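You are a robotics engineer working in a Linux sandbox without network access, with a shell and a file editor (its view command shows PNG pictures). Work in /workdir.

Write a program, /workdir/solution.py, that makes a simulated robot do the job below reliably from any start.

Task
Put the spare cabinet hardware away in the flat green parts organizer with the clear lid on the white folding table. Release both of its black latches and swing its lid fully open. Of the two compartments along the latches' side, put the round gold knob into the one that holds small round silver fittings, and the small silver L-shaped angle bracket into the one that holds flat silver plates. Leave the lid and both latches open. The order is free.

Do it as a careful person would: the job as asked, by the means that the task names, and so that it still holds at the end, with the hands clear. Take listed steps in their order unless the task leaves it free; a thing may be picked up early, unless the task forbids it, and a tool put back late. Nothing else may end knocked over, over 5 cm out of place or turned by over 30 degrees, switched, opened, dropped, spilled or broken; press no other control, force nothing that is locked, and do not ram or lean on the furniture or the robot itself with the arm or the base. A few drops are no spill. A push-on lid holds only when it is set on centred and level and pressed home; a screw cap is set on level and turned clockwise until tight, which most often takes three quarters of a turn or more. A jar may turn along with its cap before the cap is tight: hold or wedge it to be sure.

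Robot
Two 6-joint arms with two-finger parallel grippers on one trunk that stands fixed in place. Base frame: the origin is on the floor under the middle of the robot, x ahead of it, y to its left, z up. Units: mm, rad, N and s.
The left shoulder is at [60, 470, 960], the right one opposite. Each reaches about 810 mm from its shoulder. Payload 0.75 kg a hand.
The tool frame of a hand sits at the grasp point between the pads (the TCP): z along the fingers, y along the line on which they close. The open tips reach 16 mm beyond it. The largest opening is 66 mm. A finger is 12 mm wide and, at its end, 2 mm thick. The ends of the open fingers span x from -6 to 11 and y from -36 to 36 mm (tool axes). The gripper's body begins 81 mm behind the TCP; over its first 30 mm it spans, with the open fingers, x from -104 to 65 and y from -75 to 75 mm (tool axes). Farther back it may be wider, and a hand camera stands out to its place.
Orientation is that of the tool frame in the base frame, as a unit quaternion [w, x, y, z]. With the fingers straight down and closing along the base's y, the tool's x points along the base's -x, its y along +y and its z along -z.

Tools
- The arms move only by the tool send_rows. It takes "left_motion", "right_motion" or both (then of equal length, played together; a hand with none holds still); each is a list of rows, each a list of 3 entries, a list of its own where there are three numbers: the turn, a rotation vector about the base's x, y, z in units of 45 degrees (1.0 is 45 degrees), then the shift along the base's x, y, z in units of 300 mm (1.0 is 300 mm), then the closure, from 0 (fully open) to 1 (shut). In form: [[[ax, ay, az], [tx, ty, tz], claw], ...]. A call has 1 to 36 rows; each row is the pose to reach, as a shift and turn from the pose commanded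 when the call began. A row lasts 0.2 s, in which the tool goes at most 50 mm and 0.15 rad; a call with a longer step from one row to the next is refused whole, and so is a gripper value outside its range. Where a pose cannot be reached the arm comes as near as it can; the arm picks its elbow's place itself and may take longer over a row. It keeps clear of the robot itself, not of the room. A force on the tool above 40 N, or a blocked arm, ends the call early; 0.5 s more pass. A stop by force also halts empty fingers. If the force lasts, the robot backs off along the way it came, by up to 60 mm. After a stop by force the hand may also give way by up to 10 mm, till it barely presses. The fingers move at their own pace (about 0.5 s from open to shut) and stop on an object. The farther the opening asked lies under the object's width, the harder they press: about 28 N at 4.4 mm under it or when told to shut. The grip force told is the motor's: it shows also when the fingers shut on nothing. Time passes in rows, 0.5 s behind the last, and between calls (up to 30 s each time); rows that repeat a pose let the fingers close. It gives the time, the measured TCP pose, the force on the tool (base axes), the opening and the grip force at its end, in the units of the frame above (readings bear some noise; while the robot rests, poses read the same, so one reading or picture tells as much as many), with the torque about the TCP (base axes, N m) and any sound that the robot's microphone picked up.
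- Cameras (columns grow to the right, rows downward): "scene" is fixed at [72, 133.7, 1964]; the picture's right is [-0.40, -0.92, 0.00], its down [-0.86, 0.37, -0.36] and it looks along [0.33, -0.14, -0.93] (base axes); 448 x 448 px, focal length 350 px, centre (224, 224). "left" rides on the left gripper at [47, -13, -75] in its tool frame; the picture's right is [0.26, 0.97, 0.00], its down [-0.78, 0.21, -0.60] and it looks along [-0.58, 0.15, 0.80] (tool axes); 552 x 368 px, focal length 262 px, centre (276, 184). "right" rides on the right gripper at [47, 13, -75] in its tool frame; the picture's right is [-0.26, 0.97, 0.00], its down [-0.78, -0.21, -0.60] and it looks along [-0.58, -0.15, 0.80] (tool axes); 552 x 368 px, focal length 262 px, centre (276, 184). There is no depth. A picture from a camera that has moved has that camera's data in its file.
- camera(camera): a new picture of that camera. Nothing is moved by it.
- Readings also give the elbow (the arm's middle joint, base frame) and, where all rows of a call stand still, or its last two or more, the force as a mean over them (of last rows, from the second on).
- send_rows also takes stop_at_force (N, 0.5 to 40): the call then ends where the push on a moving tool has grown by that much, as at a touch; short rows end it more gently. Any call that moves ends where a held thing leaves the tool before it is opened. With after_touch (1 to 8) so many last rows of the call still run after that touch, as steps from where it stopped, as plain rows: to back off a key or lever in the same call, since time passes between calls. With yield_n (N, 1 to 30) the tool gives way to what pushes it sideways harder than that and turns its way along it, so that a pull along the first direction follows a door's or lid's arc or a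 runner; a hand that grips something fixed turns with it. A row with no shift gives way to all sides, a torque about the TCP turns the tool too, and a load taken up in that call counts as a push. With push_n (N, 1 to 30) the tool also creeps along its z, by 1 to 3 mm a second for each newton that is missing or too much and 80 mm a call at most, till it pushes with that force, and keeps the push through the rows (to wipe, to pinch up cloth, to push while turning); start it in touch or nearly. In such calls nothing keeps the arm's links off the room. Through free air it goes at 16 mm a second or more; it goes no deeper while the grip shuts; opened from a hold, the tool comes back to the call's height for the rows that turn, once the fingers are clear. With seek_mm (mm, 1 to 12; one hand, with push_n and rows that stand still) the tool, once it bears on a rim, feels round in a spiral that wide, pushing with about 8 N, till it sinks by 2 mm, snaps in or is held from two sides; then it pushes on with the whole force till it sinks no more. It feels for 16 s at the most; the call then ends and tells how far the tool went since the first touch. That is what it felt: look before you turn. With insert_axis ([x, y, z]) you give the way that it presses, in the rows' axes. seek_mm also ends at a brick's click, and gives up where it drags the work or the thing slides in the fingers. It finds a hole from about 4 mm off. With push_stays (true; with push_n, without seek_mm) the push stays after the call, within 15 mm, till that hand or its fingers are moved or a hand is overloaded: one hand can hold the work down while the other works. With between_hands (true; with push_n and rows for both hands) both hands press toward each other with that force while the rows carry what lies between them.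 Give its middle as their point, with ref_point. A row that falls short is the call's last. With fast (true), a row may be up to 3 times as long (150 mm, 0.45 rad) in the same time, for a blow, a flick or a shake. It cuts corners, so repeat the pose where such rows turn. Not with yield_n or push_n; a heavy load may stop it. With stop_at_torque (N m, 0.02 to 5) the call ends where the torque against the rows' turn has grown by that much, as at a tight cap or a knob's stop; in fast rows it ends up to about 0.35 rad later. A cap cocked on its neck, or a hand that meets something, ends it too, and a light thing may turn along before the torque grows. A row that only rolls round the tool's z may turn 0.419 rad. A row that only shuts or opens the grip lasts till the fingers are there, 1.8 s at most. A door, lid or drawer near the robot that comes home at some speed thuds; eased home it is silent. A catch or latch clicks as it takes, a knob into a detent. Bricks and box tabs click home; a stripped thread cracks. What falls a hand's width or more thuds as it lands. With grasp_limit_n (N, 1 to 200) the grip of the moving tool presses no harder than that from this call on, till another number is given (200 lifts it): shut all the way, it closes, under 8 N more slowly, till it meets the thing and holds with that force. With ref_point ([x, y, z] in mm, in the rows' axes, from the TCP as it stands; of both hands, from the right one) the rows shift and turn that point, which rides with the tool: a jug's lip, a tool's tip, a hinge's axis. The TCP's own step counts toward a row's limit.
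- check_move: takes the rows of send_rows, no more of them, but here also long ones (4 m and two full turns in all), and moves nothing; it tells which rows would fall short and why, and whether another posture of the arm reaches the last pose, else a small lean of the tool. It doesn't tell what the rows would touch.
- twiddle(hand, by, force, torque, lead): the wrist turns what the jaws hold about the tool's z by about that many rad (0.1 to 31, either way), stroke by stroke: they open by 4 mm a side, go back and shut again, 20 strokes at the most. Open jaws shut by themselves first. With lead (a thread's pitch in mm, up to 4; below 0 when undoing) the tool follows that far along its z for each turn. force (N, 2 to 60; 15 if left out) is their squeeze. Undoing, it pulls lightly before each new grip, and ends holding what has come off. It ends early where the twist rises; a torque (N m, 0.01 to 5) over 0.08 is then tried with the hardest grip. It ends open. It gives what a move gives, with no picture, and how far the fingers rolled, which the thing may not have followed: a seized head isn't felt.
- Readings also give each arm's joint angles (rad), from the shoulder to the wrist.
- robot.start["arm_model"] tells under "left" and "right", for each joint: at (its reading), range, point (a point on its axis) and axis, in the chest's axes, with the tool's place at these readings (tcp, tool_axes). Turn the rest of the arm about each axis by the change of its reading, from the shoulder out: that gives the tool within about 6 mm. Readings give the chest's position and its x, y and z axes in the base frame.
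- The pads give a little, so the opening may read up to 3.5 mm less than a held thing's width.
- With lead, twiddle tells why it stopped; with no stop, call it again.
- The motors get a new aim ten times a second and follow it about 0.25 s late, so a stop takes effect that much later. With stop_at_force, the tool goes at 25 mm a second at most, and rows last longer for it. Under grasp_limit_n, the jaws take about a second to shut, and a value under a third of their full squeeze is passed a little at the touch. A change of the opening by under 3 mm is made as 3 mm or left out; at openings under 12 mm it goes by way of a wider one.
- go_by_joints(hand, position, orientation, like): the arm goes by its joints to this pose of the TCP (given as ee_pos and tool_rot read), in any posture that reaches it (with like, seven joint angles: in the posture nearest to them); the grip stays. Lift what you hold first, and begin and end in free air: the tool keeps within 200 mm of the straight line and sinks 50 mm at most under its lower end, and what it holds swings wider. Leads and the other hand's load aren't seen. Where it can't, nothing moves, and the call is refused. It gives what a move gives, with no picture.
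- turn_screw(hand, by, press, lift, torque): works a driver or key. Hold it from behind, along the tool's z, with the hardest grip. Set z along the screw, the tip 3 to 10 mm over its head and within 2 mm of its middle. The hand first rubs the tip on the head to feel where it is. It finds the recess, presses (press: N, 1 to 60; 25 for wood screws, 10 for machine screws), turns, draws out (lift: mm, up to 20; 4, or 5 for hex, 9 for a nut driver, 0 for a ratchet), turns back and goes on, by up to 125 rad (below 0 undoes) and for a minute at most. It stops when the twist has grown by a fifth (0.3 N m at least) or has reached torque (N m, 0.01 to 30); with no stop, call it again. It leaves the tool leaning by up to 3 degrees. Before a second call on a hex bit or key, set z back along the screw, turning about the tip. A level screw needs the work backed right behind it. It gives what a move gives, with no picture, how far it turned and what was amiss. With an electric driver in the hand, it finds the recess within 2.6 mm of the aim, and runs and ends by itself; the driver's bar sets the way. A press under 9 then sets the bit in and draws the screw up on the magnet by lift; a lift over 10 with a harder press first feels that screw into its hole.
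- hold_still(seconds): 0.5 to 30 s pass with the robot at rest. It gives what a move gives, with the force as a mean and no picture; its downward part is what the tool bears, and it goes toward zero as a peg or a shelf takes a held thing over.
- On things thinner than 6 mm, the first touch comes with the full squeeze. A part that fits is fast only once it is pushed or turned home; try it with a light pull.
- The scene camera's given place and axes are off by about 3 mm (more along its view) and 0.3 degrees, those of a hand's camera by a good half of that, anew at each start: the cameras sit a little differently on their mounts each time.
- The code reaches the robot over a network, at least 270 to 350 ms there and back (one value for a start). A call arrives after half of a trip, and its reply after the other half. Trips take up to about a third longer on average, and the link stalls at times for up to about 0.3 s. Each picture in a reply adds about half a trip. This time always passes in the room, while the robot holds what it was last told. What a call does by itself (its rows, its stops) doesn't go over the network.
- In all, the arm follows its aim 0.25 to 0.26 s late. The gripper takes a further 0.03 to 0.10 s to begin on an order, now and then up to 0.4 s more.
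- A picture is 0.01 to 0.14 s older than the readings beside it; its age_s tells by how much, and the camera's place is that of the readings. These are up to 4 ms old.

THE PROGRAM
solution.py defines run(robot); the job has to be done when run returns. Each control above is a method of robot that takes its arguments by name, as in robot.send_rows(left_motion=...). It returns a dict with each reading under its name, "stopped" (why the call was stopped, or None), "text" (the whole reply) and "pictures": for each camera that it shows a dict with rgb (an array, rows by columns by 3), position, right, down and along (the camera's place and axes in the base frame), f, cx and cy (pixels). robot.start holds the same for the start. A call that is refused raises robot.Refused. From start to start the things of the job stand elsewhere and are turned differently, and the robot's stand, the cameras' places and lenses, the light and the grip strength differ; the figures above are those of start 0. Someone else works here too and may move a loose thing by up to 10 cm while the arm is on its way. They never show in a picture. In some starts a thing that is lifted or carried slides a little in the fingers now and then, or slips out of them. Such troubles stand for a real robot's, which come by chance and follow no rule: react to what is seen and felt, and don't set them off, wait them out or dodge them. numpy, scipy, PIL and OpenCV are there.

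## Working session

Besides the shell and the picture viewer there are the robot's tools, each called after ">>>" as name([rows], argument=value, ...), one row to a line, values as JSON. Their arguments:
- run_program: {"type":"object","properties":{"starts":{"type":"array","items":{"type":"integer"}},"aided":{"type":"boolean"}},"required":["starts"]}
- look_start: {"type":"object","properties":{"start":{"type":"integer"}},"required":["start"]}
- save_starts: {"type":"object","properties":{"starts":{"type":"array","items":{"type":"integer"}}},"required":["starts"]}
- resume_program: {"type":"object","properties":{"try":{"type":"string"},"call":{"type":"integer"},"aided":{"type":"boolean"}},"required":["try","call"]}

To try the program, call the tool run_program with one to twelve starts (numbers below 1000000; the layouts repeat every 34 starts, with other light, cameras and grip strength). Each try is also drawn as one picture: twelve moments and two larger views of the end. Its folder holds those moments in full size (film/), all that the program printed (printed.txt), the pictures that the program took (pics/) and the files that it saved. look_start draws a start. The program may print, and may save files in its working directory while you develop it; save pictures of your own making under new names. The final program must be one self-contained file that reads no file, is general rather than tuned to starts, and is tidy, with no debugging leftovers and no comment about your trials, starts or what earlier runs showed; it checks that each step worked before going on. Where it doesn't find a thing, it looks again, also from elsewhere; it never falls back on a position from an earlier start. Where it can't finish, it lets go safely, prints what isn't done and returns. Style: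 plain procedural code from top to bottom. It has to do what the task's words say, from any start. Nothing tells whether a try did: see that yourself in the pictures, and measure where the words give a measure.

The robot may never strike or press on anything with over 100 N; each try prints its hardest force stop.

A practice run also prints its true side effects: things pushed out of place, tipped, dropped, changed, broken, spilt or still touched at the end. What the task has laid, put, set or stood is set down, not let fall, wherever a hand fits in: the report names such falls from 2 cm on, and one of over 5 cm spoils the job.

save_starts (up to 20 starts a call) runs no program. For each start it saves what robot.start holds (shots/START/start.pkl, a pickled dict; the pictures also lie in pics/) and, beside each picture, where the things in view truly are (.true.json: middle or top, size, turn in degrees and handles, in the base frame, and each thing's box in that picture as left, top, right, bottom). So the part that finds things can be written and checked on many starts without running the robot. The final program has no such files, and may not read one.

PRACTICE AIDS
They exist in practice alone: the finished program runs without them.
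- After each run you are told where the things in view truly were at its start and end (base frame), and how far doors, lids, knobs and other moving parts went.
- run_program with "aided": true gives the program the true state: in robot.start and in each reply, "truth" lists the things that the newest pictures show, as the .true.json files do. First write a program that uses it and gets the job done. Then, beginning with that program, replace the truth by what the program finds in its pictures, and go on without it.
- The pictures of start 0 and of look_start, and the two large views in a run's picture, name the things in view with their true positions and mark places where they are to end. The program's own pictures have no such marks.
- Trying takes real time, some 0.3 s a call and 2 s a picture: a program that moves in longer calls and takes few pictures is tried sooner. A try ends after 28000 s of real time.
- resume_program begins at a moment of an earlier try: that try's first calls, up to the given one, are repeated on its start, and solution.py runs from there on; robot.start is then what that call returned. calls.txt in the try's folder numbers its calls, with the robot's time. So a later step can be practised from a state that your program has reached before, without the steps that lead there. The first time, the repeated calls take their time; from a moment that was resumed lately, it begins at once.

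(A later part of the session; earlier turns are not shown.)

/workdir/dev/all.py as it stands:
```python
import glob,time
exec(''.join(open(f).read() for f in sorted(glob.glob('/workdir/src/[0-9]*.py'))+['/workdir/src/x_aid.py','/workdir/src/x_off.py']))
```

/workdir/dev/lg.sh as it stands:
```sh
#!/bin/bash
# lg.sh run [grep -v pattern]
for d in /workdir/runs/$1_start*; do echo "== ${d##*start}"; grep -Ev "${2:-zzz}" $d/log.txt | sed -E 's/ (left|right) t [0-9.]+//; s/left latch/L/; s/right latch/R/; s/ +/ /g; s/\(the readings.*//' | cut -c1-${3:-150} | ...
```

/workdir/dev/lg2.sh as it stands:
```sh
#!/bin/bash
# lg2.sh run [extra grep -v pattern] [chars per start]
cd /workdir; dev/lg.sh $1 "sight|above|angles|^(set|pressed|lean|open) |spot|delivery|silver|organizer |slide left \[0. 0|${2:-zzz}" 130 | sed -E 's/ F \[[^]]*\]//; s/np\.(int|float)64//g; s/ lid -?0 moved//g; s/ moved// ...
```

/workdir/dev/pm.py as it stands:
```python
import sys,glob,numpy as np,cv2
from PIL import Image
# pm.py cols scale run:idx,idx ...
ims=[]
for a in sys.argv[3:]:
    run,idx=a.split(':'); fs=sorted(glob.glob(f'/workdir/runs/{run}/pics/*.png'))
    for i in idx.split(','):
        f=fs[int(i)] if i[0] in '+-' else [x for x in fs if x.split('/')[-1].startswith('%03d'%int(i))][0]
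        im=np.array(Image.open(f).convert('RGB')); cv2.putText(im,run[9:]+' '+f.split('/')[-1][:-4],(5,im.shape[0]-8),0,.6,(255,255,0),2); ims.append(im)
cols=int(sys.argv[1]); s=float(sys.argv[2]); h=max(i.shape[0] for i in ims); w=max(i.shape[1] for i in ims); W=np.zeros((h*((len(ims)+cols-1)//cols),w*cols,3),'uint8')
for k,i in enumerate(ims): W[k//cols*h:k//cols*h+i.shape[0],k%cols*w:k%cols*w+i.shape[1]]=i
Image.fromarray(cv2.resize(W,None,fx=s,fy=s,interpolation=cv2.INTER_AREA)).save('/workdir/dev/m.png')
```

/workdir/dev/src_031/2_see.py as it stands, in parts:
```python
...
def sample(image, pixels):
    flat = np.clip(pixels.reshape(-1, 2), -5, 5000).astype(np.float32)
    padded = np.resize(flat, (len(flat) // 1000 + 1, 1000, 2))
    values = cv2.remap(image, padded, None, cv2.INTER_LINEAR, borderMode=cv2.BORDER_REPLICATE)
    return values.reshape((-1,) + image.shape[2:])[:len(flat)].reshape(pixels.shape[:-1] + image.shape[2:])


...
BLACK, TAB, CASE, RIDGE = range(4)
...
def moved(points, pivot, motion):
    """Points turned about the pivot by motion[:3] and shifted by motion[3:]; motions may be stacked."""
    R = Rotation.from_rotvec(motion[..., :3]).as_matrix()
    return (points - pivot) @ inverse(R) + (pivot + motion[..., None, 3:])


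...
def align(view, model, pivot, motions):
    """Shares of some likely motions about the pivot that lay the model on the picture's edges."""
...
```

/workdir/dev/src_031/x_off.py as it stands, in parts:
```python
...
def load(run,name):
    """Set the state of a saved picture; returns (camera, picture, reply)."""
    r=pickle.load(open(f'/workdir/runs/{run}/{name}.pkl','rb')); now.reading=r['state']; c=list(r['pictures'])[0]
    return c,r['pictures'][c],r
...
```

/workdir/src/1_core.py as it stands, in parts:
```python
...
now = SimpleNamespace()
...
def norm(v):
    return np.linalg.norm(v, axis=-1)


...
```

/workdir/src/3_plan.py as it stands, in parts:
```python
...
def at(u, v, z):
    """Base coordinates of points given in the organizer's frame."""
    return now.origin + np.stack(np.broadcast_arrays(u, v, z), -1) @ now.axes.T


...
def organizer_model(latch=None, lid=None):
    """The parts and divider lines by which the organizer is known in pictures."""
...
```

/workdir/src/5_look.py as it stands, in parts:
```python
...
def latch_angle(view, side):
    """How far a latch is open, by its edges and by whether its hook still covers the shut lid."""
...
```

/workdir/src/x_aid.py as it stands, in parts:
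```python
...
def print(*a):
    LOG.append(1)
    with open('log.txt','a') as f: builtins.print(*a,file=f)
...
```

View /workdir/dev/m.png

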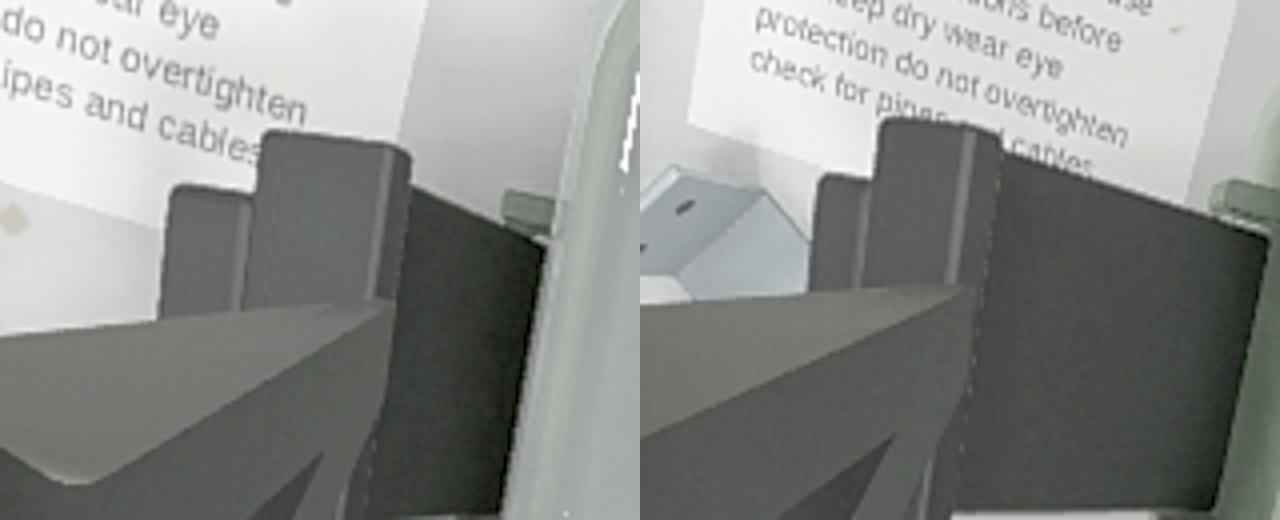

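```bash
cd /workdir; grep -E "spread|TRUE|angles|^    latch|check|^flat|Setback|home|best pose" runs/032_start15/log.txt | cut -c1-150 | sed 's/left latch/L/; s/right latch/R/' | sed -n '1,200p' | awk 'NR<4 || /check/ {f=1} {a[NR]=$0; if(/check/&&!s)s=NR} END{for(i=s-4;i<s+22;i++)print a[i]}'; echo == 13;  dev/lg2.sh 032 'to tab|^pinch|at thing|^drag|lid angle|raised|gripped|leg' 2600 | grep "== .*13"
```

```text
      TRUE L 60 R 60 lid 105 moved [ 6.6 -0.9] 3.1
      TRUE L 60 R 60 lid 105 moved [5.5 0.4] 3.6
      TRUE L 60 R 60 lid 105 moved [5.5 0.4] 3.6
    angles -1 [0.81, 0.82, 0.82, 0.84, 0.87, 0.91, 0.95, 0.95, 0.86, 0.69, 0.6, 0.41, 0.48]
    check latch -1 30.00
    angles 1 [0.79, 0.78, 0.78, 0.8, 0.82, 0.84, 0.88, 0.87, 0.72, 0.4, 0.48, 0.32, 0.35]
    check latch 1 30.00
    angles -1 [0.39, 0.43, 0.5, 0.46, 0.46, 0.45, 0.41, 0.4, 0.45, 0.5, 0.45, 0.46, 0.4]
    latch -1 15.00
    spread -1 right 3.56 12.19
    spread -1 right 6.35 12.19
    spread -1 right 6.35 12.19
    spread -1 right 6.35 12.19
    spread -1 right 6.35 12.19
    spread -1 right 6.35 12.19
    spread -1 right 6.35 12.19
    spread -1 right 6.35 12.19
    spread -1 right 6.34 12.19
    spread -1 right 6.35 12.19
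    spread -1 right 6.35 12.19
    spread -1 right 6.35 12.19
Setback: a latch doesn't open.
    check_latches()
  File "solution.py", line 1884, in check_latches
    angles -1 [0.82, 0.83, 0.82, 0.83, 0.87, 0.9, 0.95, 0.95, 0.87, 0.71, 0.62, 0.42, 0.49]
    check latch -1 30.00
== 13
== 13; best pose 131.97 [ -7.6 -42.8] -22; better place knob 41.59 [345. 105. 880.]; carry knob left 7.82 -8 [345. 105. 880. 1.4]; put [-118.4 -196.3 887.3] w 29.3 | L 0 R 0 [0. 0.] 0.0; slide left [ -7.6 -42.2] -22.11 | L 0 R 0 [-19.4 -54.2] -13.4; slide left [ 9.6 12.9] -7.59 | L 0 R 0 [ -4.8 -39.2] -18.3; slide left [-1.9 -3.8] -3.10 | L 0 R 0 [ -8.4 -43.1] -20.8; slide left [0.2 0.2] -0.97; spread 1 right 21.56 30.73 | L 0 R 15 [ -0.9 -42.9] -22.1; latch 1 15; spread 1 right 19.65 35.61; flat [194.6 67. 958.5] w 0.0 | L 0 R 44 [ -8.9 -42.4] -22.1; latch 1 45; spread 1 right 18.75 35.61; flat [193.8 63.9 956.9] w 0.0 | L 0 R 60 [ -2.4 -44.3] -22.6; latch 1 60; spread -1 right 8.20 16.52 | L 24 R 60 [ -5.6 -41.4] -23.4; latch -1 50; spread -1 right 4.76 7; spread -1 right 3.31 7; flat [191.8 -63.9 956. ] w 0.0 | L 60 R 60 [ 39.7 -62. ] -33.6; latch -1 60; best pose 96.17 [ -0.3 -29.] -34; slide left [-51.8 -10.6] 1.70 | L 60 R 41 [ -9.1 -36. ] -29.3; slide left [5.4 9.] -4.42 | L 60 R 41 [ -0.2 -32. ] -33.0; slide left [0.1 2.3] -0.79; lift right 4.99 tilt 16 roll -1 last 28.0 | L 60 R 46 [ -0. -30.1] -32.2 | L 60 R 46 lid 26 [ -3.5 -28.2] -33.0; swing left 25.90 last 104.5 u 120 v -85; swung 103.8 [-227.2 -84.1 1223.7] w 0.0 | L 60 R 46 lid 105 [-10.5 -29.4] -34.2; carry bracket left 14.15 24 [414.1 -33.2 884. 7.2]; put [ 94. -49.9 901.9] w 1.3 | L 60 R 46 lid 105 [-10.5 -29.4] -34.2; carry knob right 29.62 24 [ 513.4 -112. 884. 6.6]; put [ 72.7 79.6 895.4] w 26.4 | L 60 R 46 lid 105 [-10.5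 -29.4] -34.2; check latch -1 60; check latch 1 45; home [-6.8 31.7] 34.30; best pose 20.86 [ -6.3 -28.5] -14; slide left [4. 4.7] 20.30 | L 60 R 46 lid 105 [ 0.6 -21.3] -14.6; slide left [-4.5 -6.2] 0.62; home [-5.6 22.9] 14.65 | L 60 R 46 lid 105 [ 0.6 -21.3] -14.6; cpu 137 t 556; 
== 14; best pose 46.45 [24.3 17.7] 8; better place knob 10.19 [521. 435. 880.]; carry knob left 14.78 -8 [521. 435. 880. 2.2]; put [484.1 -50.6 889.5] w 28.9 | L 0 R 0 [0. 0.] 0.0; better place bracket 45.72 [461. 255. 880.]; carry bracket left 11.66 -8 [461. 255. 880. 6.9]; carry bracket left 13.33 -8 [461. 255. 880. 4.1]; put [309.4 -16.7 893.9] w 1.3 | L 0 R 0 [0. 0.] 0.0; slide left [24.2 17.7] 8.06 | L 0 R 0 [27.7 5.5] 13.2; slide left [-1.5 12.7] -4.70 | L 0 R 0 [20.5 13.1] 6.9; slide left [3.5 3.5] 1.26; spread 1 left 2.70 7 | L 0 R 32 [17.6 11.9] 6.9; latch 1 30; spread 1 left 1.73 7; flat [194.5 66. 954.3] w 0.0 | L 0 R 60 [27.2 17.2] 6.3; latch 1 60; spread -1 left 11.98 21.14 | L 25 R 60 [24.2 16.9] 6.3; Setback: a latch cant be seen.; Traceback most recent call last:; File "solution.py" line 1988 in run; step; ~~~~^^; File "solution.py" line 1937 in do_job; open_latchside; ~~~~~~~~~~^^^^^^; File "solution.py" line 1107 in open_latch; see_latchplan side; ~~~~~~~~~^^^^^^^^^^^^; File "solution.py" line 1035 in see_latch; raise Trouble"a latch cant be seen"; <run_path>.Trouble: a latch cant be seen; best pose 144.01 [24.3 17.7] 14; better place knob 62.07 [ 431. -480. 880.]; best pose inf [ 449.3 -133.6] 84.97; better place knob 62.07 [ 431. -480. 880.]; best pose inf [ 449.4 -134.2] 85.01; better place knob 62.07 [ 431. -480. 880.]; best pose inf [ 449.2 -134.] 84.97; better place knob 62.07 [ 431. -480. 880.]; best pose inf [ 448.6 -139.2] 85.27; slide left [121.5 435.8] -71.27 | L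 60 R 60 [ 353.7 -136. ] 57.5; slide left [-88.5 366.8] -41.75 | L 60 R 60 [ 283.5 -104.3] 51.4; slide left [-107.7 275.1] -35.25 | L 60 R 60 [201.7 -87.7] 33.8; slide left [-118.8 180.] -18.42 | L 60 R 60 [130.4 -57.2] 23.2; slide left [-78.5 109.3] -8.84 | L 60 R 60 [ 73.1 -18.4] 20.1; slide left [-34.8 52.2] -6.38 | L 60 R 60 [25.9 21.5] 16.1; slide left [-4.9 -3.3] -2.38 | L 60 R 60 [22.8 17.8] 14.9; slide left [-0.3 0.8] -0.74; spread -1 left 9.80 21.14 | L 60 R 60 [20.9 16.6] 14.9; latch -1 60; spread -1 left 8.22 21.14; flat [195.3 -67. 961.4] w 0.0 | L 60 R 60 [30. 19.8] 16.1; latch -1 60; travel stopped [ 37.7 -274.9 969.5] w 66.0 stopped in row 3 left hand: the force on the tool passed it; travel stopped [ 37.1 -274.4 964.7] w 66.0 stopped in row 3 left hand: the force on the tool passed it; travel stopped [ 35.3 -274.5 964.7] w 66.0 stopped in row 3 left hand: the force on the tool passed it; Setback: the left arm is stopped on its way.; Traceback most recent call last:; File "solution.py" line 1988 in run; step; ~~~~^^; File "solution.py" line 1939 in do_job;
== 15; best pose 49.46 [-0.1 0.3] -0.09; spread 1 right 1.99 7 | L 0 R 30 [-1.7 -1.5] 0.0; latch 1 30; spread 1 right 1.78 7; flat [193.1 65. 956.9] w 0.0 | L 0 R 60 [-0. -1.5] -0.6; latch 1 60; spread -1 right 7.44 12.19 | L 28 R 60 [-1. -1.8] -0.6; latch -1 15; spread -1 right 4.44 12.19; flat [196.4 -65. 955.7] w 0.0 | L 60 R 60 [ 4.9 -4.3] -0.6; latch -1 15; spread -1 right 4.43 12.19; flat [192.2 -65.3 955.7] w 0.0 | L 60 R 60 [ 7.1 -3.2] 0.0; latch -1 15; spread -1 right 4.43 12.19; flat [194.2 -65.7 956.7] w 0.0 | L 60 R 60 [12.1 -6. ] 0.0; latch -1 35; spread -1 right 4.43 12.19; flat [195.2 -66.5 958.6] w 0.0 | L 60 R 60 [15.5 -5.5] 0.6; latch -1 30; best pose 47.61 [13.5 -4.3] 0.11; lift right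 6.02 tilt 34 roll 1 last 28.0 | L 60 R 60 lid 1 [14.5 -7.3] 0.0 | L 60 R 60 lid 30 [14.5 -7.3] 0.0; swing right 26.26 last 104.5 u 120 v 85; swung 103.7 [-227.5 84.5 1226.5] w 0.0 | L 60 R 60 lid 105 [ 6.6 -0.9] 3.1; carry bracket left 6.71 -16 [337.2 -26.8 884. 4.6]; put [ 75.6 -75.1 910.1] w 1.3 | L 60 R 60 lid 105 [5.5 0.4] 3.6; carry knob right 33.06 32 [ 312.5 -138.2 884. 0.8]; put [ 72.8 45.5 901. ] w 26.2 | L 60 R 60 lid 105 [5.5 0.4] 3.6; check latch -1 30; check latch 1 30; latch -1 15; spread -1 right 3.56 12.19; spread -1 right 6.35 12.19; spread -1 right 6.35 12.19; spread -1 right 6.35 12.19; spread -1 right 6.35 12.19; spread -1 right 6.35 12.19; spread -1 right 6.35 12.19; spread -1 right 6.35 12.19; spread -1 right 6.34 12.19; spread -1 right 6.35 12.19; spread -1 right 6.35 12.19; spread -1 right 6.35 12.19; Setback: a latch doesnt open.; Traceback most recent call last:; File "solution.py" line 1988 in run; step; ~~~~^^; File "solution.py" line 1948 in do_job; check_latches; ~~~~~~~~~~~~~^^; File "solution.py" line 1884 in check_latches; open_latchside; ~~~~~~~~~~^^^^^^; File "solution.py" line 1110 in open_latch; raise Trouble"a latch doesnt open"; <run_path>.Trouble: a latch doesnt open; check latch -1 30; check latch 1 30; latch -1 10; spread -1 right 3.56 12.19; spread -1 right 6.34 12.19; spread -1 right 6.35 12.19; spread -1 right 6.35 12.19; spread -1 right 6.35 12.19; spread -1 right 6.35 12.19; spread -1 right 6.35 12.19; spread -1 right 6.35 12.19; spread -1 right 6.35 12.19; spread -1 right 6.35 12.19; spread -1 right 6.35 12.19; spread -1 right 6.35 12.19; Setback: a latch doesnt open.; Traceback most recent call last:; File "solution.py" line 1988 in run; step; ~~~~^^; File "solution.py" line 1948 in do_job; check_latches; ~~~~~~~~~~~~~^^;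 File "solution.py" line 1884 in check_latches; open_latchside; ~~~~~~~~~~^^^^^^; File "so
== 37; best pose 116.17 [-5. 32.5] 50; slide left [-4.9 32.3] 50.11 | L 0 R 0 [-29.1 33.9] 13.8; slide left [23.5 -7.6] 35.54 | L 0 R 0 [25.8 15.2] 23.4; slide left [-21.9 28.5] 26.55 | L 0 R 0 [-32.5 35.2] 37.4; slide left [ 19.5 -16.6] 11.39 | L 0 R 0 [ 3.4 32.7] 42.7; slide left [-7. 5.8] 6.30 | L 0 R 0 [-12.7 33.4] 47.3; slide left [ 4.5 -6.4] 2.93 | L 0 R 0 [-5.9 31.9] 49.0; slide left [0.3 0.2] 1.46; spread 1 right 2.59 7 | L 0 R 28 [-5.8 30.5] 49.0; latch 1 30; spread 1 right 1.75 8.60; flat [192.4 64.9 952.8] w 0.0 | L 0 R 60 [-5.1 31.3] 49.0; latch 1 60; spread -1 right 16.23 25.90 | L 28 R 60 [-4.5 32.1] 49.0; latch -1 30; spread -1 right 12.42 25.90; flat [193. -66.6 953. ] w 0.0 | L 60 R 60 [-3.9 32.8] 49.0; latch -1 60; best pose 68.52 [-5. 31.6] 48.46; lift left 24.97 tilt 52 roll -1 last 20.0 | L 60 R 60 [-8.9 29.2] 49.6 | L 60 R 60 lid 19 [-9.4 27.1] 49.6; swing right 26.56 last 104.5 u 120 v 85; swung 103.9 [-228.6 85.3 1227.3] w 0.0 | L 60 R 60 lid 105 [-13.3 26.4] 50.1; carry bracket right 14.66 0 [ 474.2 -166.9 884. 8.3]; carry bracket right 11.17 8 [ 474.2 -166.9 884. 7.1]; put [ 57.5 -48.4 909.2] w 1.2 | L 60 R 60 lid 105 [-13.9 25.6] 50.1; carry knob right 31.23 16 [ 358.5 -166.8 884. 2.7]; put [ 74.9 64.8 896.1] w 27.3 | L 60 R 60 lid 105 [-13.1 25. ] 50.1; check latch -1 60; check latch 1 60; home [-10.4 -27.3] -49.98; best pose 30.05 [-11.1 23.4] 6; slide left [ 0.3 -3.8] -43.98 | L 60 R 60 lid 105 [-2.3 40.7] 50.7; slide left [-18.2 -4.5] -44.38 | L 60 R 60 lid 105 [19.1 32.2] 50.7; slide left [-24.8 17.2] -44.37 | L 60 R 60 lid 105 [ 3.9 56.3] 50.7; slide left [-33.5 -9.4] -44.35 | L 60 R 60 lid 105 [-6.9 50.1] 42.7; slide left [-19.4 -16.4] -36.19 | L 60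 R 60 lid 105 [19.6 46. ] 41.5; slide left [-36.2 3.] -35.16 | L 60 R 60 lid 105 [26.6 35.5] 36.8; slide left [-35.8 12.5] -30.79 | L 60 R 60 lid 105 [34.4 23. ] 35.7; slide left [-35. 27. 0.] -29.20 | L 60 R 60 lid 105 [28.7 42.9] 36.8; home [-46.3 -17.2] -36.70; best pose 26.99 [20.1 23.4] 6; slide left [-16.3 -10.5] -30.70 | L 60 R 60 lid 105 [29.8 15.2] 34.5; slide left [-1.9 11.5] -28.30 | L 60 R 60 lid 105 [31.7 10.4] 33.9; slide left [-0.7 16.] -27.80 | L 60 R 60 lid 105 [34.4 7.5] 33.2; slide left [-1.2 19.8] -26.98 | L 60 R 60 lid 105 [35.3 5.4] 33.2; slide left [-0.2 22.6] -26.99 | L 60 R 60 lid 105 [35.3 5.4] 33.2; slide left [-0.3 22.9] -26.76 | L 60 R 60 lid 105 [35.5 3.4] 32.6; slide left [-0.6 23.9] -26.54 | L 60 R 60 lid 105 [34.1 3.2] 32.6 | L 60 R 60 lid 105 [34.1 3.2] 32.6; cpu 192 t 892; 
== 8; best pose 99.53 [ -0. -38. 0.] -28; better place knob 54.67 [ 416. -420. 880.]; carry knob left 12.26 -24 [411. 9.3 975. 2.5]; put [-28.6 -80.1 981.6] w 28.4 | L 0 R 0 [0. 0.] 0.0; better place knob 23.60 [ 416. -420. 880.]; carry knob right 10.48 -24 [ 416. -420. 880. 8.]; put [391.7 -2.6 888.1] w 26.4 | L 0 R 0 [-1. -0.2] 0.0; slide left [ -0.9 -34.] -28.83 | L 0 R 0 [-17.3 -40.6] -16.9; slide left [14.7 9.] -11.78 | L 0 R 0 [ 7.3 -49.6] -21.5; slide left [-11.1 11.9] -6.46 | L 0 R 0 [ 4.2 -31.3] -26.5; slide left [-1.7 -4.1] -1.94; spread 1 right 9.45 21.14 | L 0 R 29 [ 2. -30.7] -26.5; latch 1 30; spread 1 right 7.74 21.14; flat [195.2 65.3 955.8] w 0.0 | L 0 R 60 [ 10.6 -34. ] -27.7; latch 1 60; spread -1 right 5 7 | L 27 R 60 [ 9.3 -32.2] -27.7; latch -1 30; spread -1 right 1.70 7; flat [195.5 -65.7 955.1] w 0.0 | L 60 R 60 [ 16.6 -38.1] -26.5; latch -1 60; best pose 52.88 [ 0.3 -47.] -28; slide left [ -8.3 -11.6] -2.02 | L 60 R 60 [ 2.2 -48.2] -29.3; slide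 left [0.4 2.9] -0.05; lift right 1.02 tilt 22 roll -1 last 36.0 | L 60 R 60 [ 2.3 -46.4] -28.5 | L 60 R 60 lid 37 [ -0.1 -46.6] -29.3; swing left 24.16 last 104.5 u 120 v -85; swung 103.7 [-227.8 -85.1 1228.1] w 0.0 | L 60 R 60 lid 105 [ -6.2 -48.4] -30.6; carry knob right 2.25 0 [ 439.6 -112. 884. 9.8]; put [ 80.2 56.8 894.6] w 29.2 | L 60 R 60 lid 105 [ -6.2 -48.4] -30.6; carry bracket left 6.87 -16 [353.6 -37.4 884. 10.3]; put [ 57.3 -56.4 899.8] w 1.2 | L 60 R 60 lid 105 [ -6.2 -48.4] -30.6; check latch -1 20; check latch 1 60; latch -1 60; home [-17.9 46.6] 30.14; best pose 20.96 [ -6.3 -28.5] -14; slide left [-9. 18.8] 16.14 | L 60 R 60 lid 105 [ -4.4 -49. ] -14.4; slide left [-4.1 22.] 0.23 | L 60 R 60 lid 105 [ -4.5 -28.3] -13.8; slide left [0.2 1.1] -0.53; home [-0.9 30.2] 13.49 | L 60 R 60 lid 105 [ -4.5 -28.3] -13.8; cpu 123 t 550; 
== 9; best pose 97.32 [35.9 26.9] 0; slide left [35.9 26.5] 0.15 | L 0 R 0 [36.7 28. ] 0.6; slide left [-0.9 3.2] -1.22; spread 1 left 11.91 21.14 | L 0 R 26 [37.9 27.3] 0.0; latch 1 25; spread 1 left 9.22 16.52; flat [195.2 65.7 956.4] w 0.0 | L 0 R 60 [45.8 31.1] -1.1; latch 1 60; spread -1 left 20.21 35.61 | L 18 R 60 [51.3 28. ] -0.6; latch -1 20; spread -1 left 19.01 30.73; flat [193.7 -66.8 961.6] w 0.0 | L 42 R 60 [52. 27.5] 0.0; latch -1 40; spread -1 left 19.47 30.73; flat [196.4 -70.1 964.1] w 0.0 | L 60 R 60 [60.5 26.5] 1.1; latch -1 60; best pose 45.64 [59.7 24.] 2.13; better place knob 37.90 [596. 390. 880.]; best pose 20.81 [4.5 7.8] 0; slide left [-56. -14.8] -1.99 | L 60 R 60 [ 3.8 12. ] -0.6; slide left [ 1.6 -3.9] 0.16; better place knob 13.69 [596. 435. 880.]; carry knob left 2.76 -8 [596. 435. 880. 5.6]; carry knob left 7.29 0 [596. 435. 880. 5.6]; put [ 496.8 -164.6 886.8] w 29.6 | L 60 R 60 [ 3.8 12. ] -0.6;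 better place bracket 28.60 [431. 210. 880.]; carry bracket left 2.71 -8 [431. 210. 880. 4.2]; put [305.9 14.3 893.6] w 1.4 | L 60 R 60 [ 3.8 12. ] -0.6; slide left [56.8 12.4] 2.28 | L 60 R 60 [60.1 29. ] 0.6; slide left [ 0.6 -2.4] 0.51; lift left 3.99 tilt 40 roll 1 last 36.0 | L 60 R 60 [60.1 29. ] 0.6 | L 60 R 60 lid 34 [53.9 27.8] 0.6; swing right 24.51 last 104.5 u 120 v 85; swung 104.1 [-229.4 85.2 1226.4] w 0.0 | L 60 R 60 lid 105 [53.9 27.8] 0.6; carry knob left 4.18 -8 [404.3 39.3 884. 6.4]; put [ 73.7 57. 897.1] w 27.5 | L 60 R 60 lid 105 [53.9 27.8] 0.6; carry bracket left 15.64 -24 [529.7 56. 884. 7. ]; carry bracket left 12.23 -24 [515.8 53.9 884. 10.2]; put [ 83.1 -73.7 915.9] w 1.4 | L 60 R 60 lid 105 [53.9 27.8] 0.6; check latch -1 60; check latch 1 55; home [-53.6 -24.8] -0.94; best pose 16.02 [24.6 15.6] 0; slide left [-28.8 -9.6] -0.94 | L 60 R 60 lid 105 [26.5 16.1] -0.6; slide left [-1.3 0.9] 0.07; home [-25.8 -14.5] 0.02 | L 60 R 60 lid 105 [26.5 16.1] -0.6; cpu 121 t 502; 
```

```bash
cd /workdir; grep -A26 "spread -1 right 8.20" runs/032_start13/log.txt | cut -c1-120 | grep -v -E "^(set|pressed|lean)"; ls runs/032_start13/pics/*.png | xargs -n1 basename | sed 's/.png//' | sed -n 28,48p | tr '\n' ' '; echo;  ls runs/032_start15/pics/*.png | xargs -n1 basename | sed 's/.png//' | sed -n 12,34p | tr '\n' ' '; ls runs/032_start15/latch*
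```

```text
    spread -1 right 8.20 16.52
    sight right [0.96] [ 0.  -0.2 -0.1 -0.1  0.  -0.   0.   0.   0.2 -0.1 -0.2  0.1]
open 6.4 right t 237.7 tip [129.7 -64.  977.8] F [11.0, 18.7, 25.9] w 23.3   
open 5.8 right t 239.2 tip [135.8 -63.9 978.5] F [12.6, 19.9, 24.2] w 38.7   
open 4.1 right t 240.7 tip [139.9 -65.1 977.9] F [14.0, 21.0, 20.6] w 46.9   
      TRUE left latch 24 right latch 60 lid -0 moved [ -5.6 -41.4] -23.4
    sight right [0.38, 0.48, 0.5] [ 0.1 -0.  -0.3  0.1 -1.  -0.1  0.2  0.3  0.  -1.1 -1.6 -0.2]
    angles -1 [0.67, 0.65, 0.67, 0.65, 0.64, 0.61, 0.56, 0.55, 0.53, 0.53]
    latch -1 50.00
    spread -1 right 4.76 7.00
    sight right [0.05] [ 0.1  0.1 -0.2  0.1 -1.2 -0.2  0.3  0.4 -0.1 -1.6 -2.  -0.5]
    above 0.45 [-1.3 -1.  -1.4 -0.2]
    above 0.56 [ 0.7 -2.  -2.7 -0.1]
    above 0.57 [ 0.3 -0.9 -1.3 -0.1]
    spread -1 right 3.31 7.00
    sight right [0.42] [ 0.4  0.1 -0.1  0.9 -0.5 -0.8  0.1  0.2 -0.1 -0.6 -1.3 -1.9]
flat right t 269.6 tip [191.8 -63.9 956. ] F [14.1, 13.9, 5.5] w 0.0   
      TRUE left latch 60 right latch 60 lid -0 moved [ 39.7 -62. ] -33.6
    sight right [0.26, 0.28, 0.34] [-0.2  0.1  0.  -0.3 -0.3  0.5  0.1 -0.  -0.1 -0.4  0.1  1.2]
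    above 0.53 [-0.5  0.6  1.5 -0. ]
    above 0.53 [-0.4  0.4  1.  -0.1]
    above 0.54 [-0.1  0.2  0.4 -0.1]
    sight right [0.28, 0.35, 0.4] [ 0.2  0.2  0.   0.5 -0.7 -0.5  0.   0.1 -0.3 -0.2 -0.7 -1.2]
    above 0.53 [-0.2 -0.1  0.1 -0.1]
115_right 116_right 119_right 128_right 132_right 133_right 135_right 145_right 150_right 151_right 153_right 155_scene 157_right 163_right 168_right 170_scene 172_right 174_scene 176_right 177_right 179_scene 
030_right 038_right 043_right 044_right 047_right 055_right 060_right 061_right 064_right 073_right 078_right 079_right 081_right 088_right 093_right 094_right 096_right 105_right 110_right 111_right 113_right 121_right 126_right runs/032_start15/latch023.pkl
runs/032_start15/latch030.pkl
runs/032_start15/latch041.pkl
runs/032_start15/latch048.pkl
runs/032_start15/latch055.pkl
runs/032_start15/latch062.pkl
runs/032_start15/latch069.pkl
runs/032_start15/latch126.pkl
runs/032_start15/latch173.pkl
runs/032_start15/latch220.pkl
runs/032_start15/latch267.pkl
```

```bash
cd /workdir; python dev/pm.py 3 0.8 032_start13:145,150,153,155 032_start15:78,93
```

```text
(no output)
```

View /workdir/dev/m.png

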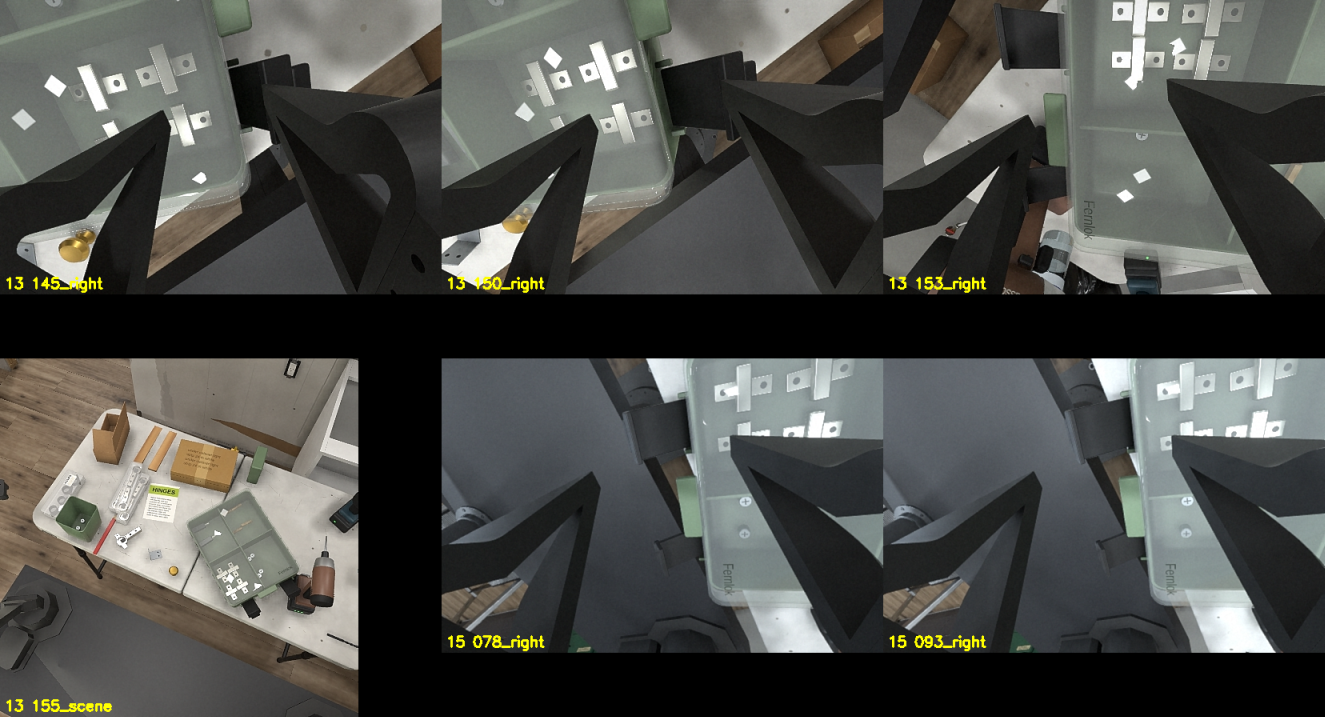

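```bash
cd /workdir; export OMP_NUM_THREADS=1; cat > dev/v15.py <<'EOF'
exec(open('/workdir/dev/all.py').read())
import sys
vals=[]
def note(*a):
    if a[0]=='angles': vals[:]=a[2]
_c=contrast
MODE=0
def contrast(view, marks, pixels, blur):
    value=_c(view,marks,pixels,blur)
    if MODE:
        mine=marks.kind==BLACK
        im=cv2.GaussianBlur(view.light,(0,0),blur); here,step=pixels[...,mine,:],(0.6+1.3*blur)*marks.normal[mine]
        a,b=sample(im,here-step),sample(im,here+step)
        dark=np.maximum(a,b)<-0.75
        value[...,mine]=np.where(dark,np.maximum(np.minimum(np.abs(a-b)/SC,CAP),value[...,mine]),value[...,mine])
    return value
fs=sorted(glob.glob('/workdir/runs/0[23]*/latch*.pkl'))
print(len(fs))
rows=[]
for f in fs:
    d=pickle.load(open(f,'rb')); v=SimpleNamespace(**{k:(x.astype('float32') if getattr(x,'size',0)>99 else x) for k,x in d['view'].items()})
    now.origin,now.axes,now.latch=d['origin'],d['axes'],d['latch']; now.lid=105 if (d['latch'][1]>25 and d['latch'][-1]>9 and int(f[-7:-4])>100 and 'start15' in f or 'start8/latch1' in f and '032' in f and int(f[-7:-4])>120) else 0
    out=[]
    for MODE,SC,CAP in ((0,1,1),(1,.15,.8),(1,.1,1)):
        a=latch_angle(v,d['side']); out.append((a,max(vals),vals[0]))
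    rows.append((f[14:],d['angle'],out))
for m in range(3):
    e=np.array([abs(r[2][m][0]-r[1]) for r in rows]); print(m,(e>6).sum(),(e>11).sum())
for r in rows:
    if max(abs(o[0]-r[1]) for o in r[2])>6 or r[2][0][1]<.75: print(r[0],round(r[1]),[(int(a),round(b,2),round(c,2)) for a,b,c in r[2]])
EOF
python dev/v15.py; grep -B3 -A8 "latch -1 15" runs/032_start15/log.txt | tail -13 | cut -c1-100
```

```text
150
0 11 9
1 10 8
2 12 10
023_start10/latch059.pkl 60 [(50, 0.49, 0.46), (60, 0.81, 0.81), (60, 0.92, 0.92)]
023_start10/latch079.pkl 60 [(60, 0.51, 0.51), (60, 0.8, 0.8), (60, 0.95, 0.95)]
023_start25/latch025.pkl 22 [(25, 0.6, 0.26), (25, 0.78, 0.37), (25, 0.86, 0.42)]
023_start25/latch032.pkl 44 [(50, 0.62, 0.54), (45, 0.82, 0.75), (45, 0.94, 0.83)]
023_start25/latch039.pkl 60 [(60, 0.72, 0.72), (60, 0.87, 0.87), (60, 0.95, 0.95)]
023_start25/latch053.pkl 31 [(35, 0.58, 0.2), (35, 0.83, 0.33), (30, 0.93, 0.39)]
023_start25/latch060.pkl 60 [(60, 0.28, 0.28), (25, 0.57, 0.51), (25, 0.73, 0.6)]
023_start6/latch025.pkl 29 [(30, 0.63, 0.23), (30, 0.79, 0.31), (30, 0.84, 0.35)]
023_start6/latch032.pkl 60 [(60, 0.68, 0.68), (60, 0.83, 0.83), (60, 0.87, 0.87)]
023_start6/latch046.pkl 27 [(25, 0.67, 0.3), (30, 0.81, 0.42), (25, 0.93, 0.48)]
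023_start6/latch053.pkl 60 [(60, 0.57, 0.57), (60, 0.72, 0.72), (60, 0.83, 0.83)]
029_start0/latch079.pkl 53 [(55, 1.0, 0.99), (55, 1.0, 0.99), (60, 1.0, 1.0)]
029_start22/latch091.pkl 4 [(0, 0.47, 0.11), (0, 0.71, 0.21), (0, 0.79, 0.25)]
029_start22/latch105.pkl 4 [(0, 0.48, 0.11), (0, 0.71, 0.17), (0, 0.77, 0.2)]
031_start18/latch025.pkl 0 [(0, 0.6, 0.01), (0, 0.6, 0.08), (0, 0.61, 0.11)]
031_start18/latch038.pkl 29 [(30, 0.72, 0.41), (30, 0.86, 0.5), (30, 0.91, 0.57)]
031_start18/latch045.pkl 60 [(60, 0.5, 0.5), (55, 0.78, 0.74), (55, 0.87, 0.8)]
031_start18/latch057.pkl 21 [(20, 0.51, 0.14), (20, 0.81, 0.38), (20, 0.92, 0.48)]
031_start18/latch064.pkl 52 [(45, 0.55, 0.5), (55, 0.83, 0.81), (55, 0.95, 0.92)]
031_start18/latch071.pkl 60 [(60, 0.51, 0.51), (60, 0.78, 0.78), (60, 0.92, 0.92)]
032_start13/latch080.pkl 48 [(50, 0.67, 0.67), (60, 0.79, 0.79), (60, 0.84, 0.84)]
032_start15/latch023.pkl 30 [(30, 0.57, 0.38), (30, 0.78, 0.55), (30, 0.86, 0.67)]
032_start15/latch030.pkl 60 [(60, 0.59, 0.59), (60, 0.8, 0.8), (60, 0.91, 0.91)]
032_start15/latch041.pkl 29 [(15, 0.58, 0.46), (30, 0.84, 0.7), (30, 0.98, 0.8)]
032_start15/latch048.pkl 60 [(15, 0.3, 0.16), (30, 0.56, 0.52), (30, 0.7, 0.63)]
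032_start15/latch055.pkl 60 [(15, 0.31, 0.14), (35, 0.55, 0.51), (30, 0.66, 0.61)]
032_start15/latch062.pkl 60 [(35, 0.37, 0.14), (35, 0.55, 0.46), (30, 0.68, 0.56)]
032_start15/latch069.pkl 60 [(30, 0.29, 0.14), (30, 0.56, 0.45), (45, 0.72, 0.57)]
032_start15/latch126.pkl 60 [(15, 0.5, 0.39), (50, 0.67, 0.65), (45, 0.77, 0.74)]
032_start15/latch173.pkl 60 [(10, 0.52, 0.4), (45, 0.66, 0.62), (45, 0.76, 0.72)]
032_start15/latch220.pkl 60 [(10, 0.48, 0.38), (50, 0.65, 0.6), (50, 0.74, 0.7)]
032_start15/latch267.pkl 60 [(15, 0.51, 0.42), (45, 0.67, 0.66), (45, 0.78, 0.75)]
032_start8/latch096.pkl 60 [(60, 0.65, 0.65), (60, 0.75, 0.75), (60, 0.83, 0.83)]
032_start8/latch158.pkl 60 [(60, 0.68, 0.68), (60, 0.8, 0.8), (60, 0.88, 0.88)]
032_start9/latch037.pkl 60 [(60, 0.79, 0.79), (60, 0.81, 0.81), (45, 0.85, 0.84)]
--
    check latch 1 30.00
    sight right [0.35, 0.43, 0.41] [ 0.1  0.2  0.1  0.2 -0.   0.  -0.   0.1 -0.1  0.1 -0.3  0.1]
    angles -1 [0.42, 0.41, 0.45, 0.44, 0.49, 0.48, 0.39, 0.37, 0.42, 0.51, 0.47, 0.37, 0.4]
    latch -1 15.00
    spread -1 right 3.56 12.19
    sight right [0.3] [-0.2  0.5  0.3 -0.2  0.1  0.2  0.1 -0.1 -0.3 -0.3  0.3  0.7]
    above 0.86 [-0.1  0.2 -0.1  0.2]
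    spread -1 right 6.35 12.19
    sight right [0.32] [-0.2  0.1  0.2 -0.3  0.5  0.3  0.  -0.2 -0.1 -0.   1.3  0.2]
    above 0.85 [ 0.  -0.  -0.   0.3]
    spread -1 right 6.34 12.19
    sight right [0.29] [-0.3  0.2  0.3 -0.4  0.6  0.3  0.  -0.3 -0.1 -0.1  1.4  0.3]
```

```bash
cd /workdir; export OMP_NUM_THREADS=1; cat > dev/v16.py <<'EOF'
exec(open('/workdir/dev/v15.py').read().split("fs=sorted")[0])
fs=sorted(glob.glob('/workdir/runs/03[12]*/latch*.pkl')+glob.glob('/workdir/runs/023*/latch*.pkl'))[::2]
SC,CAP=.15,.8
res=[]
for f in fs:
    d=pickle.load(open(f,'rb')); v=SimpleNamespace(**{k:(x.astype('float32') if getattr(x,'size',0)>99 else x) for k,x in d['view'].items()})
    now.latch=dict(d['latch']); now.latch[d['side']]=d['angle']; now.lid=105 if (int(f[-7:-4])>100 and 'start15' in f or '032_start8/latch1' in f and int(f[-7:-4])>120) else 0
    if 'start15' in f and d['side']<0: now.latch[1]=60
    out=[]
    for MODE in (0,1):
        for off in ([5,-4,0],[45,35,-20]):
            now.origin,now.axes=d['origin']+off,d['axes']
            p=v.eye+100*v.axes[:,2]
            motions=np.diag([.012,.012,.03,8,8,2.5])
            s,q=align(v,organizer_model(),p,motions); out.append(q)
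            if off[0]==5: out.append(norm(moved(at(150,65*d['side'],970)[None],p,s@motions)[0]-(at(150,65*d['side'],970)-off)))
    res.append(out)
    if out[0]<.66 or out[5]>.45 or out[4]>2.5 or out[1]>2.5: print(f[14:],np.round(out,2).tolist())
res=np.array(res); print(np.percentile(res,[0,10,50,90,100],axis=0).round(2).tolist())
EOF
python dev/v16.py
```

```text
023_start10/latch026.pkl [0.88, 0.49, 0.45, 0.91, 0.45, 0.49]
023_start10/latch059.pkl [0.8, 0.05, 0.45, 0.84, 0.09, 0.51]
023_start10/latch079.pkl [0.57, 2.42, 0.19, 0.72, 2.56, 0.21]
023_start19/latch049.pkl [0.93, 0.06, 0.55, 0.93, 0.07, 0.6]
023_start25/latch053.pkl [0.63, 0.69, 0.2, 0.81, 1.33, 0.33]
023_start6/latch046.pkl [0.66, 0.41, 0.33, 0.81, 0.34, 0.45]
031_start18/latch025.pkl [0.63, 1.56, 0.05, 0.63, 1.69, 0.06]
031_start2/latch049.pkl [0.89, 0.91, 0.4, 0.89, 0.92, 0.51]
031_start4/latch058.pkl [0.82, 3.18, 0.46, 0.87, 3.17, 0.6]
031_start60/latch097.pkl [0.89, 0.51, 0.49, 0.89, 0.39, 0.54]
032_start13/latch100.pkl [0.46, 0.87, 0.04, 0.66, 0.85, 0.08]
032_start14/latch068.pkl [0.9, 0.34, 0.49, 0.9, 0.34, 0.54]
032_start15/latch048.pkl [0.48, 0.17, 0.25, 0.65, 0.58, 0.29]
032_start15/latch062.pkl [0.48, 0.3, 0.25, 0.65, 0.59, 0.29]
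032_start15/latch126.pkl [0.42, 0.56, 0.37, 0.66, 1.85, 0.37]
032_start15/latch220.pkl [0.42, 2.02, 0.39, 0.63, 2.14, 0.32]
032_start37/latch064.pkl [0.93, 0.63, 0.44, 0.94, 0.66, 0.49]
032_start8/latch158.pkl [0.6, 0.07, 0.33, 0.83, 0.19, 0.51]
[[0.42, 0.04, -0.01, 0.63, 0.03, -0.03], [0.48, 0.06, 0.05, 0.66, 0.08, 0.06], [0.81, 0.49, 0.22, 0.87, 0.5, 0.29], [0.91, 1.55, 0.46, 0.93, 1.69, 0.51], [0.93, 3.18, 0.55, 0.96, 3.17, 0.6]]
```

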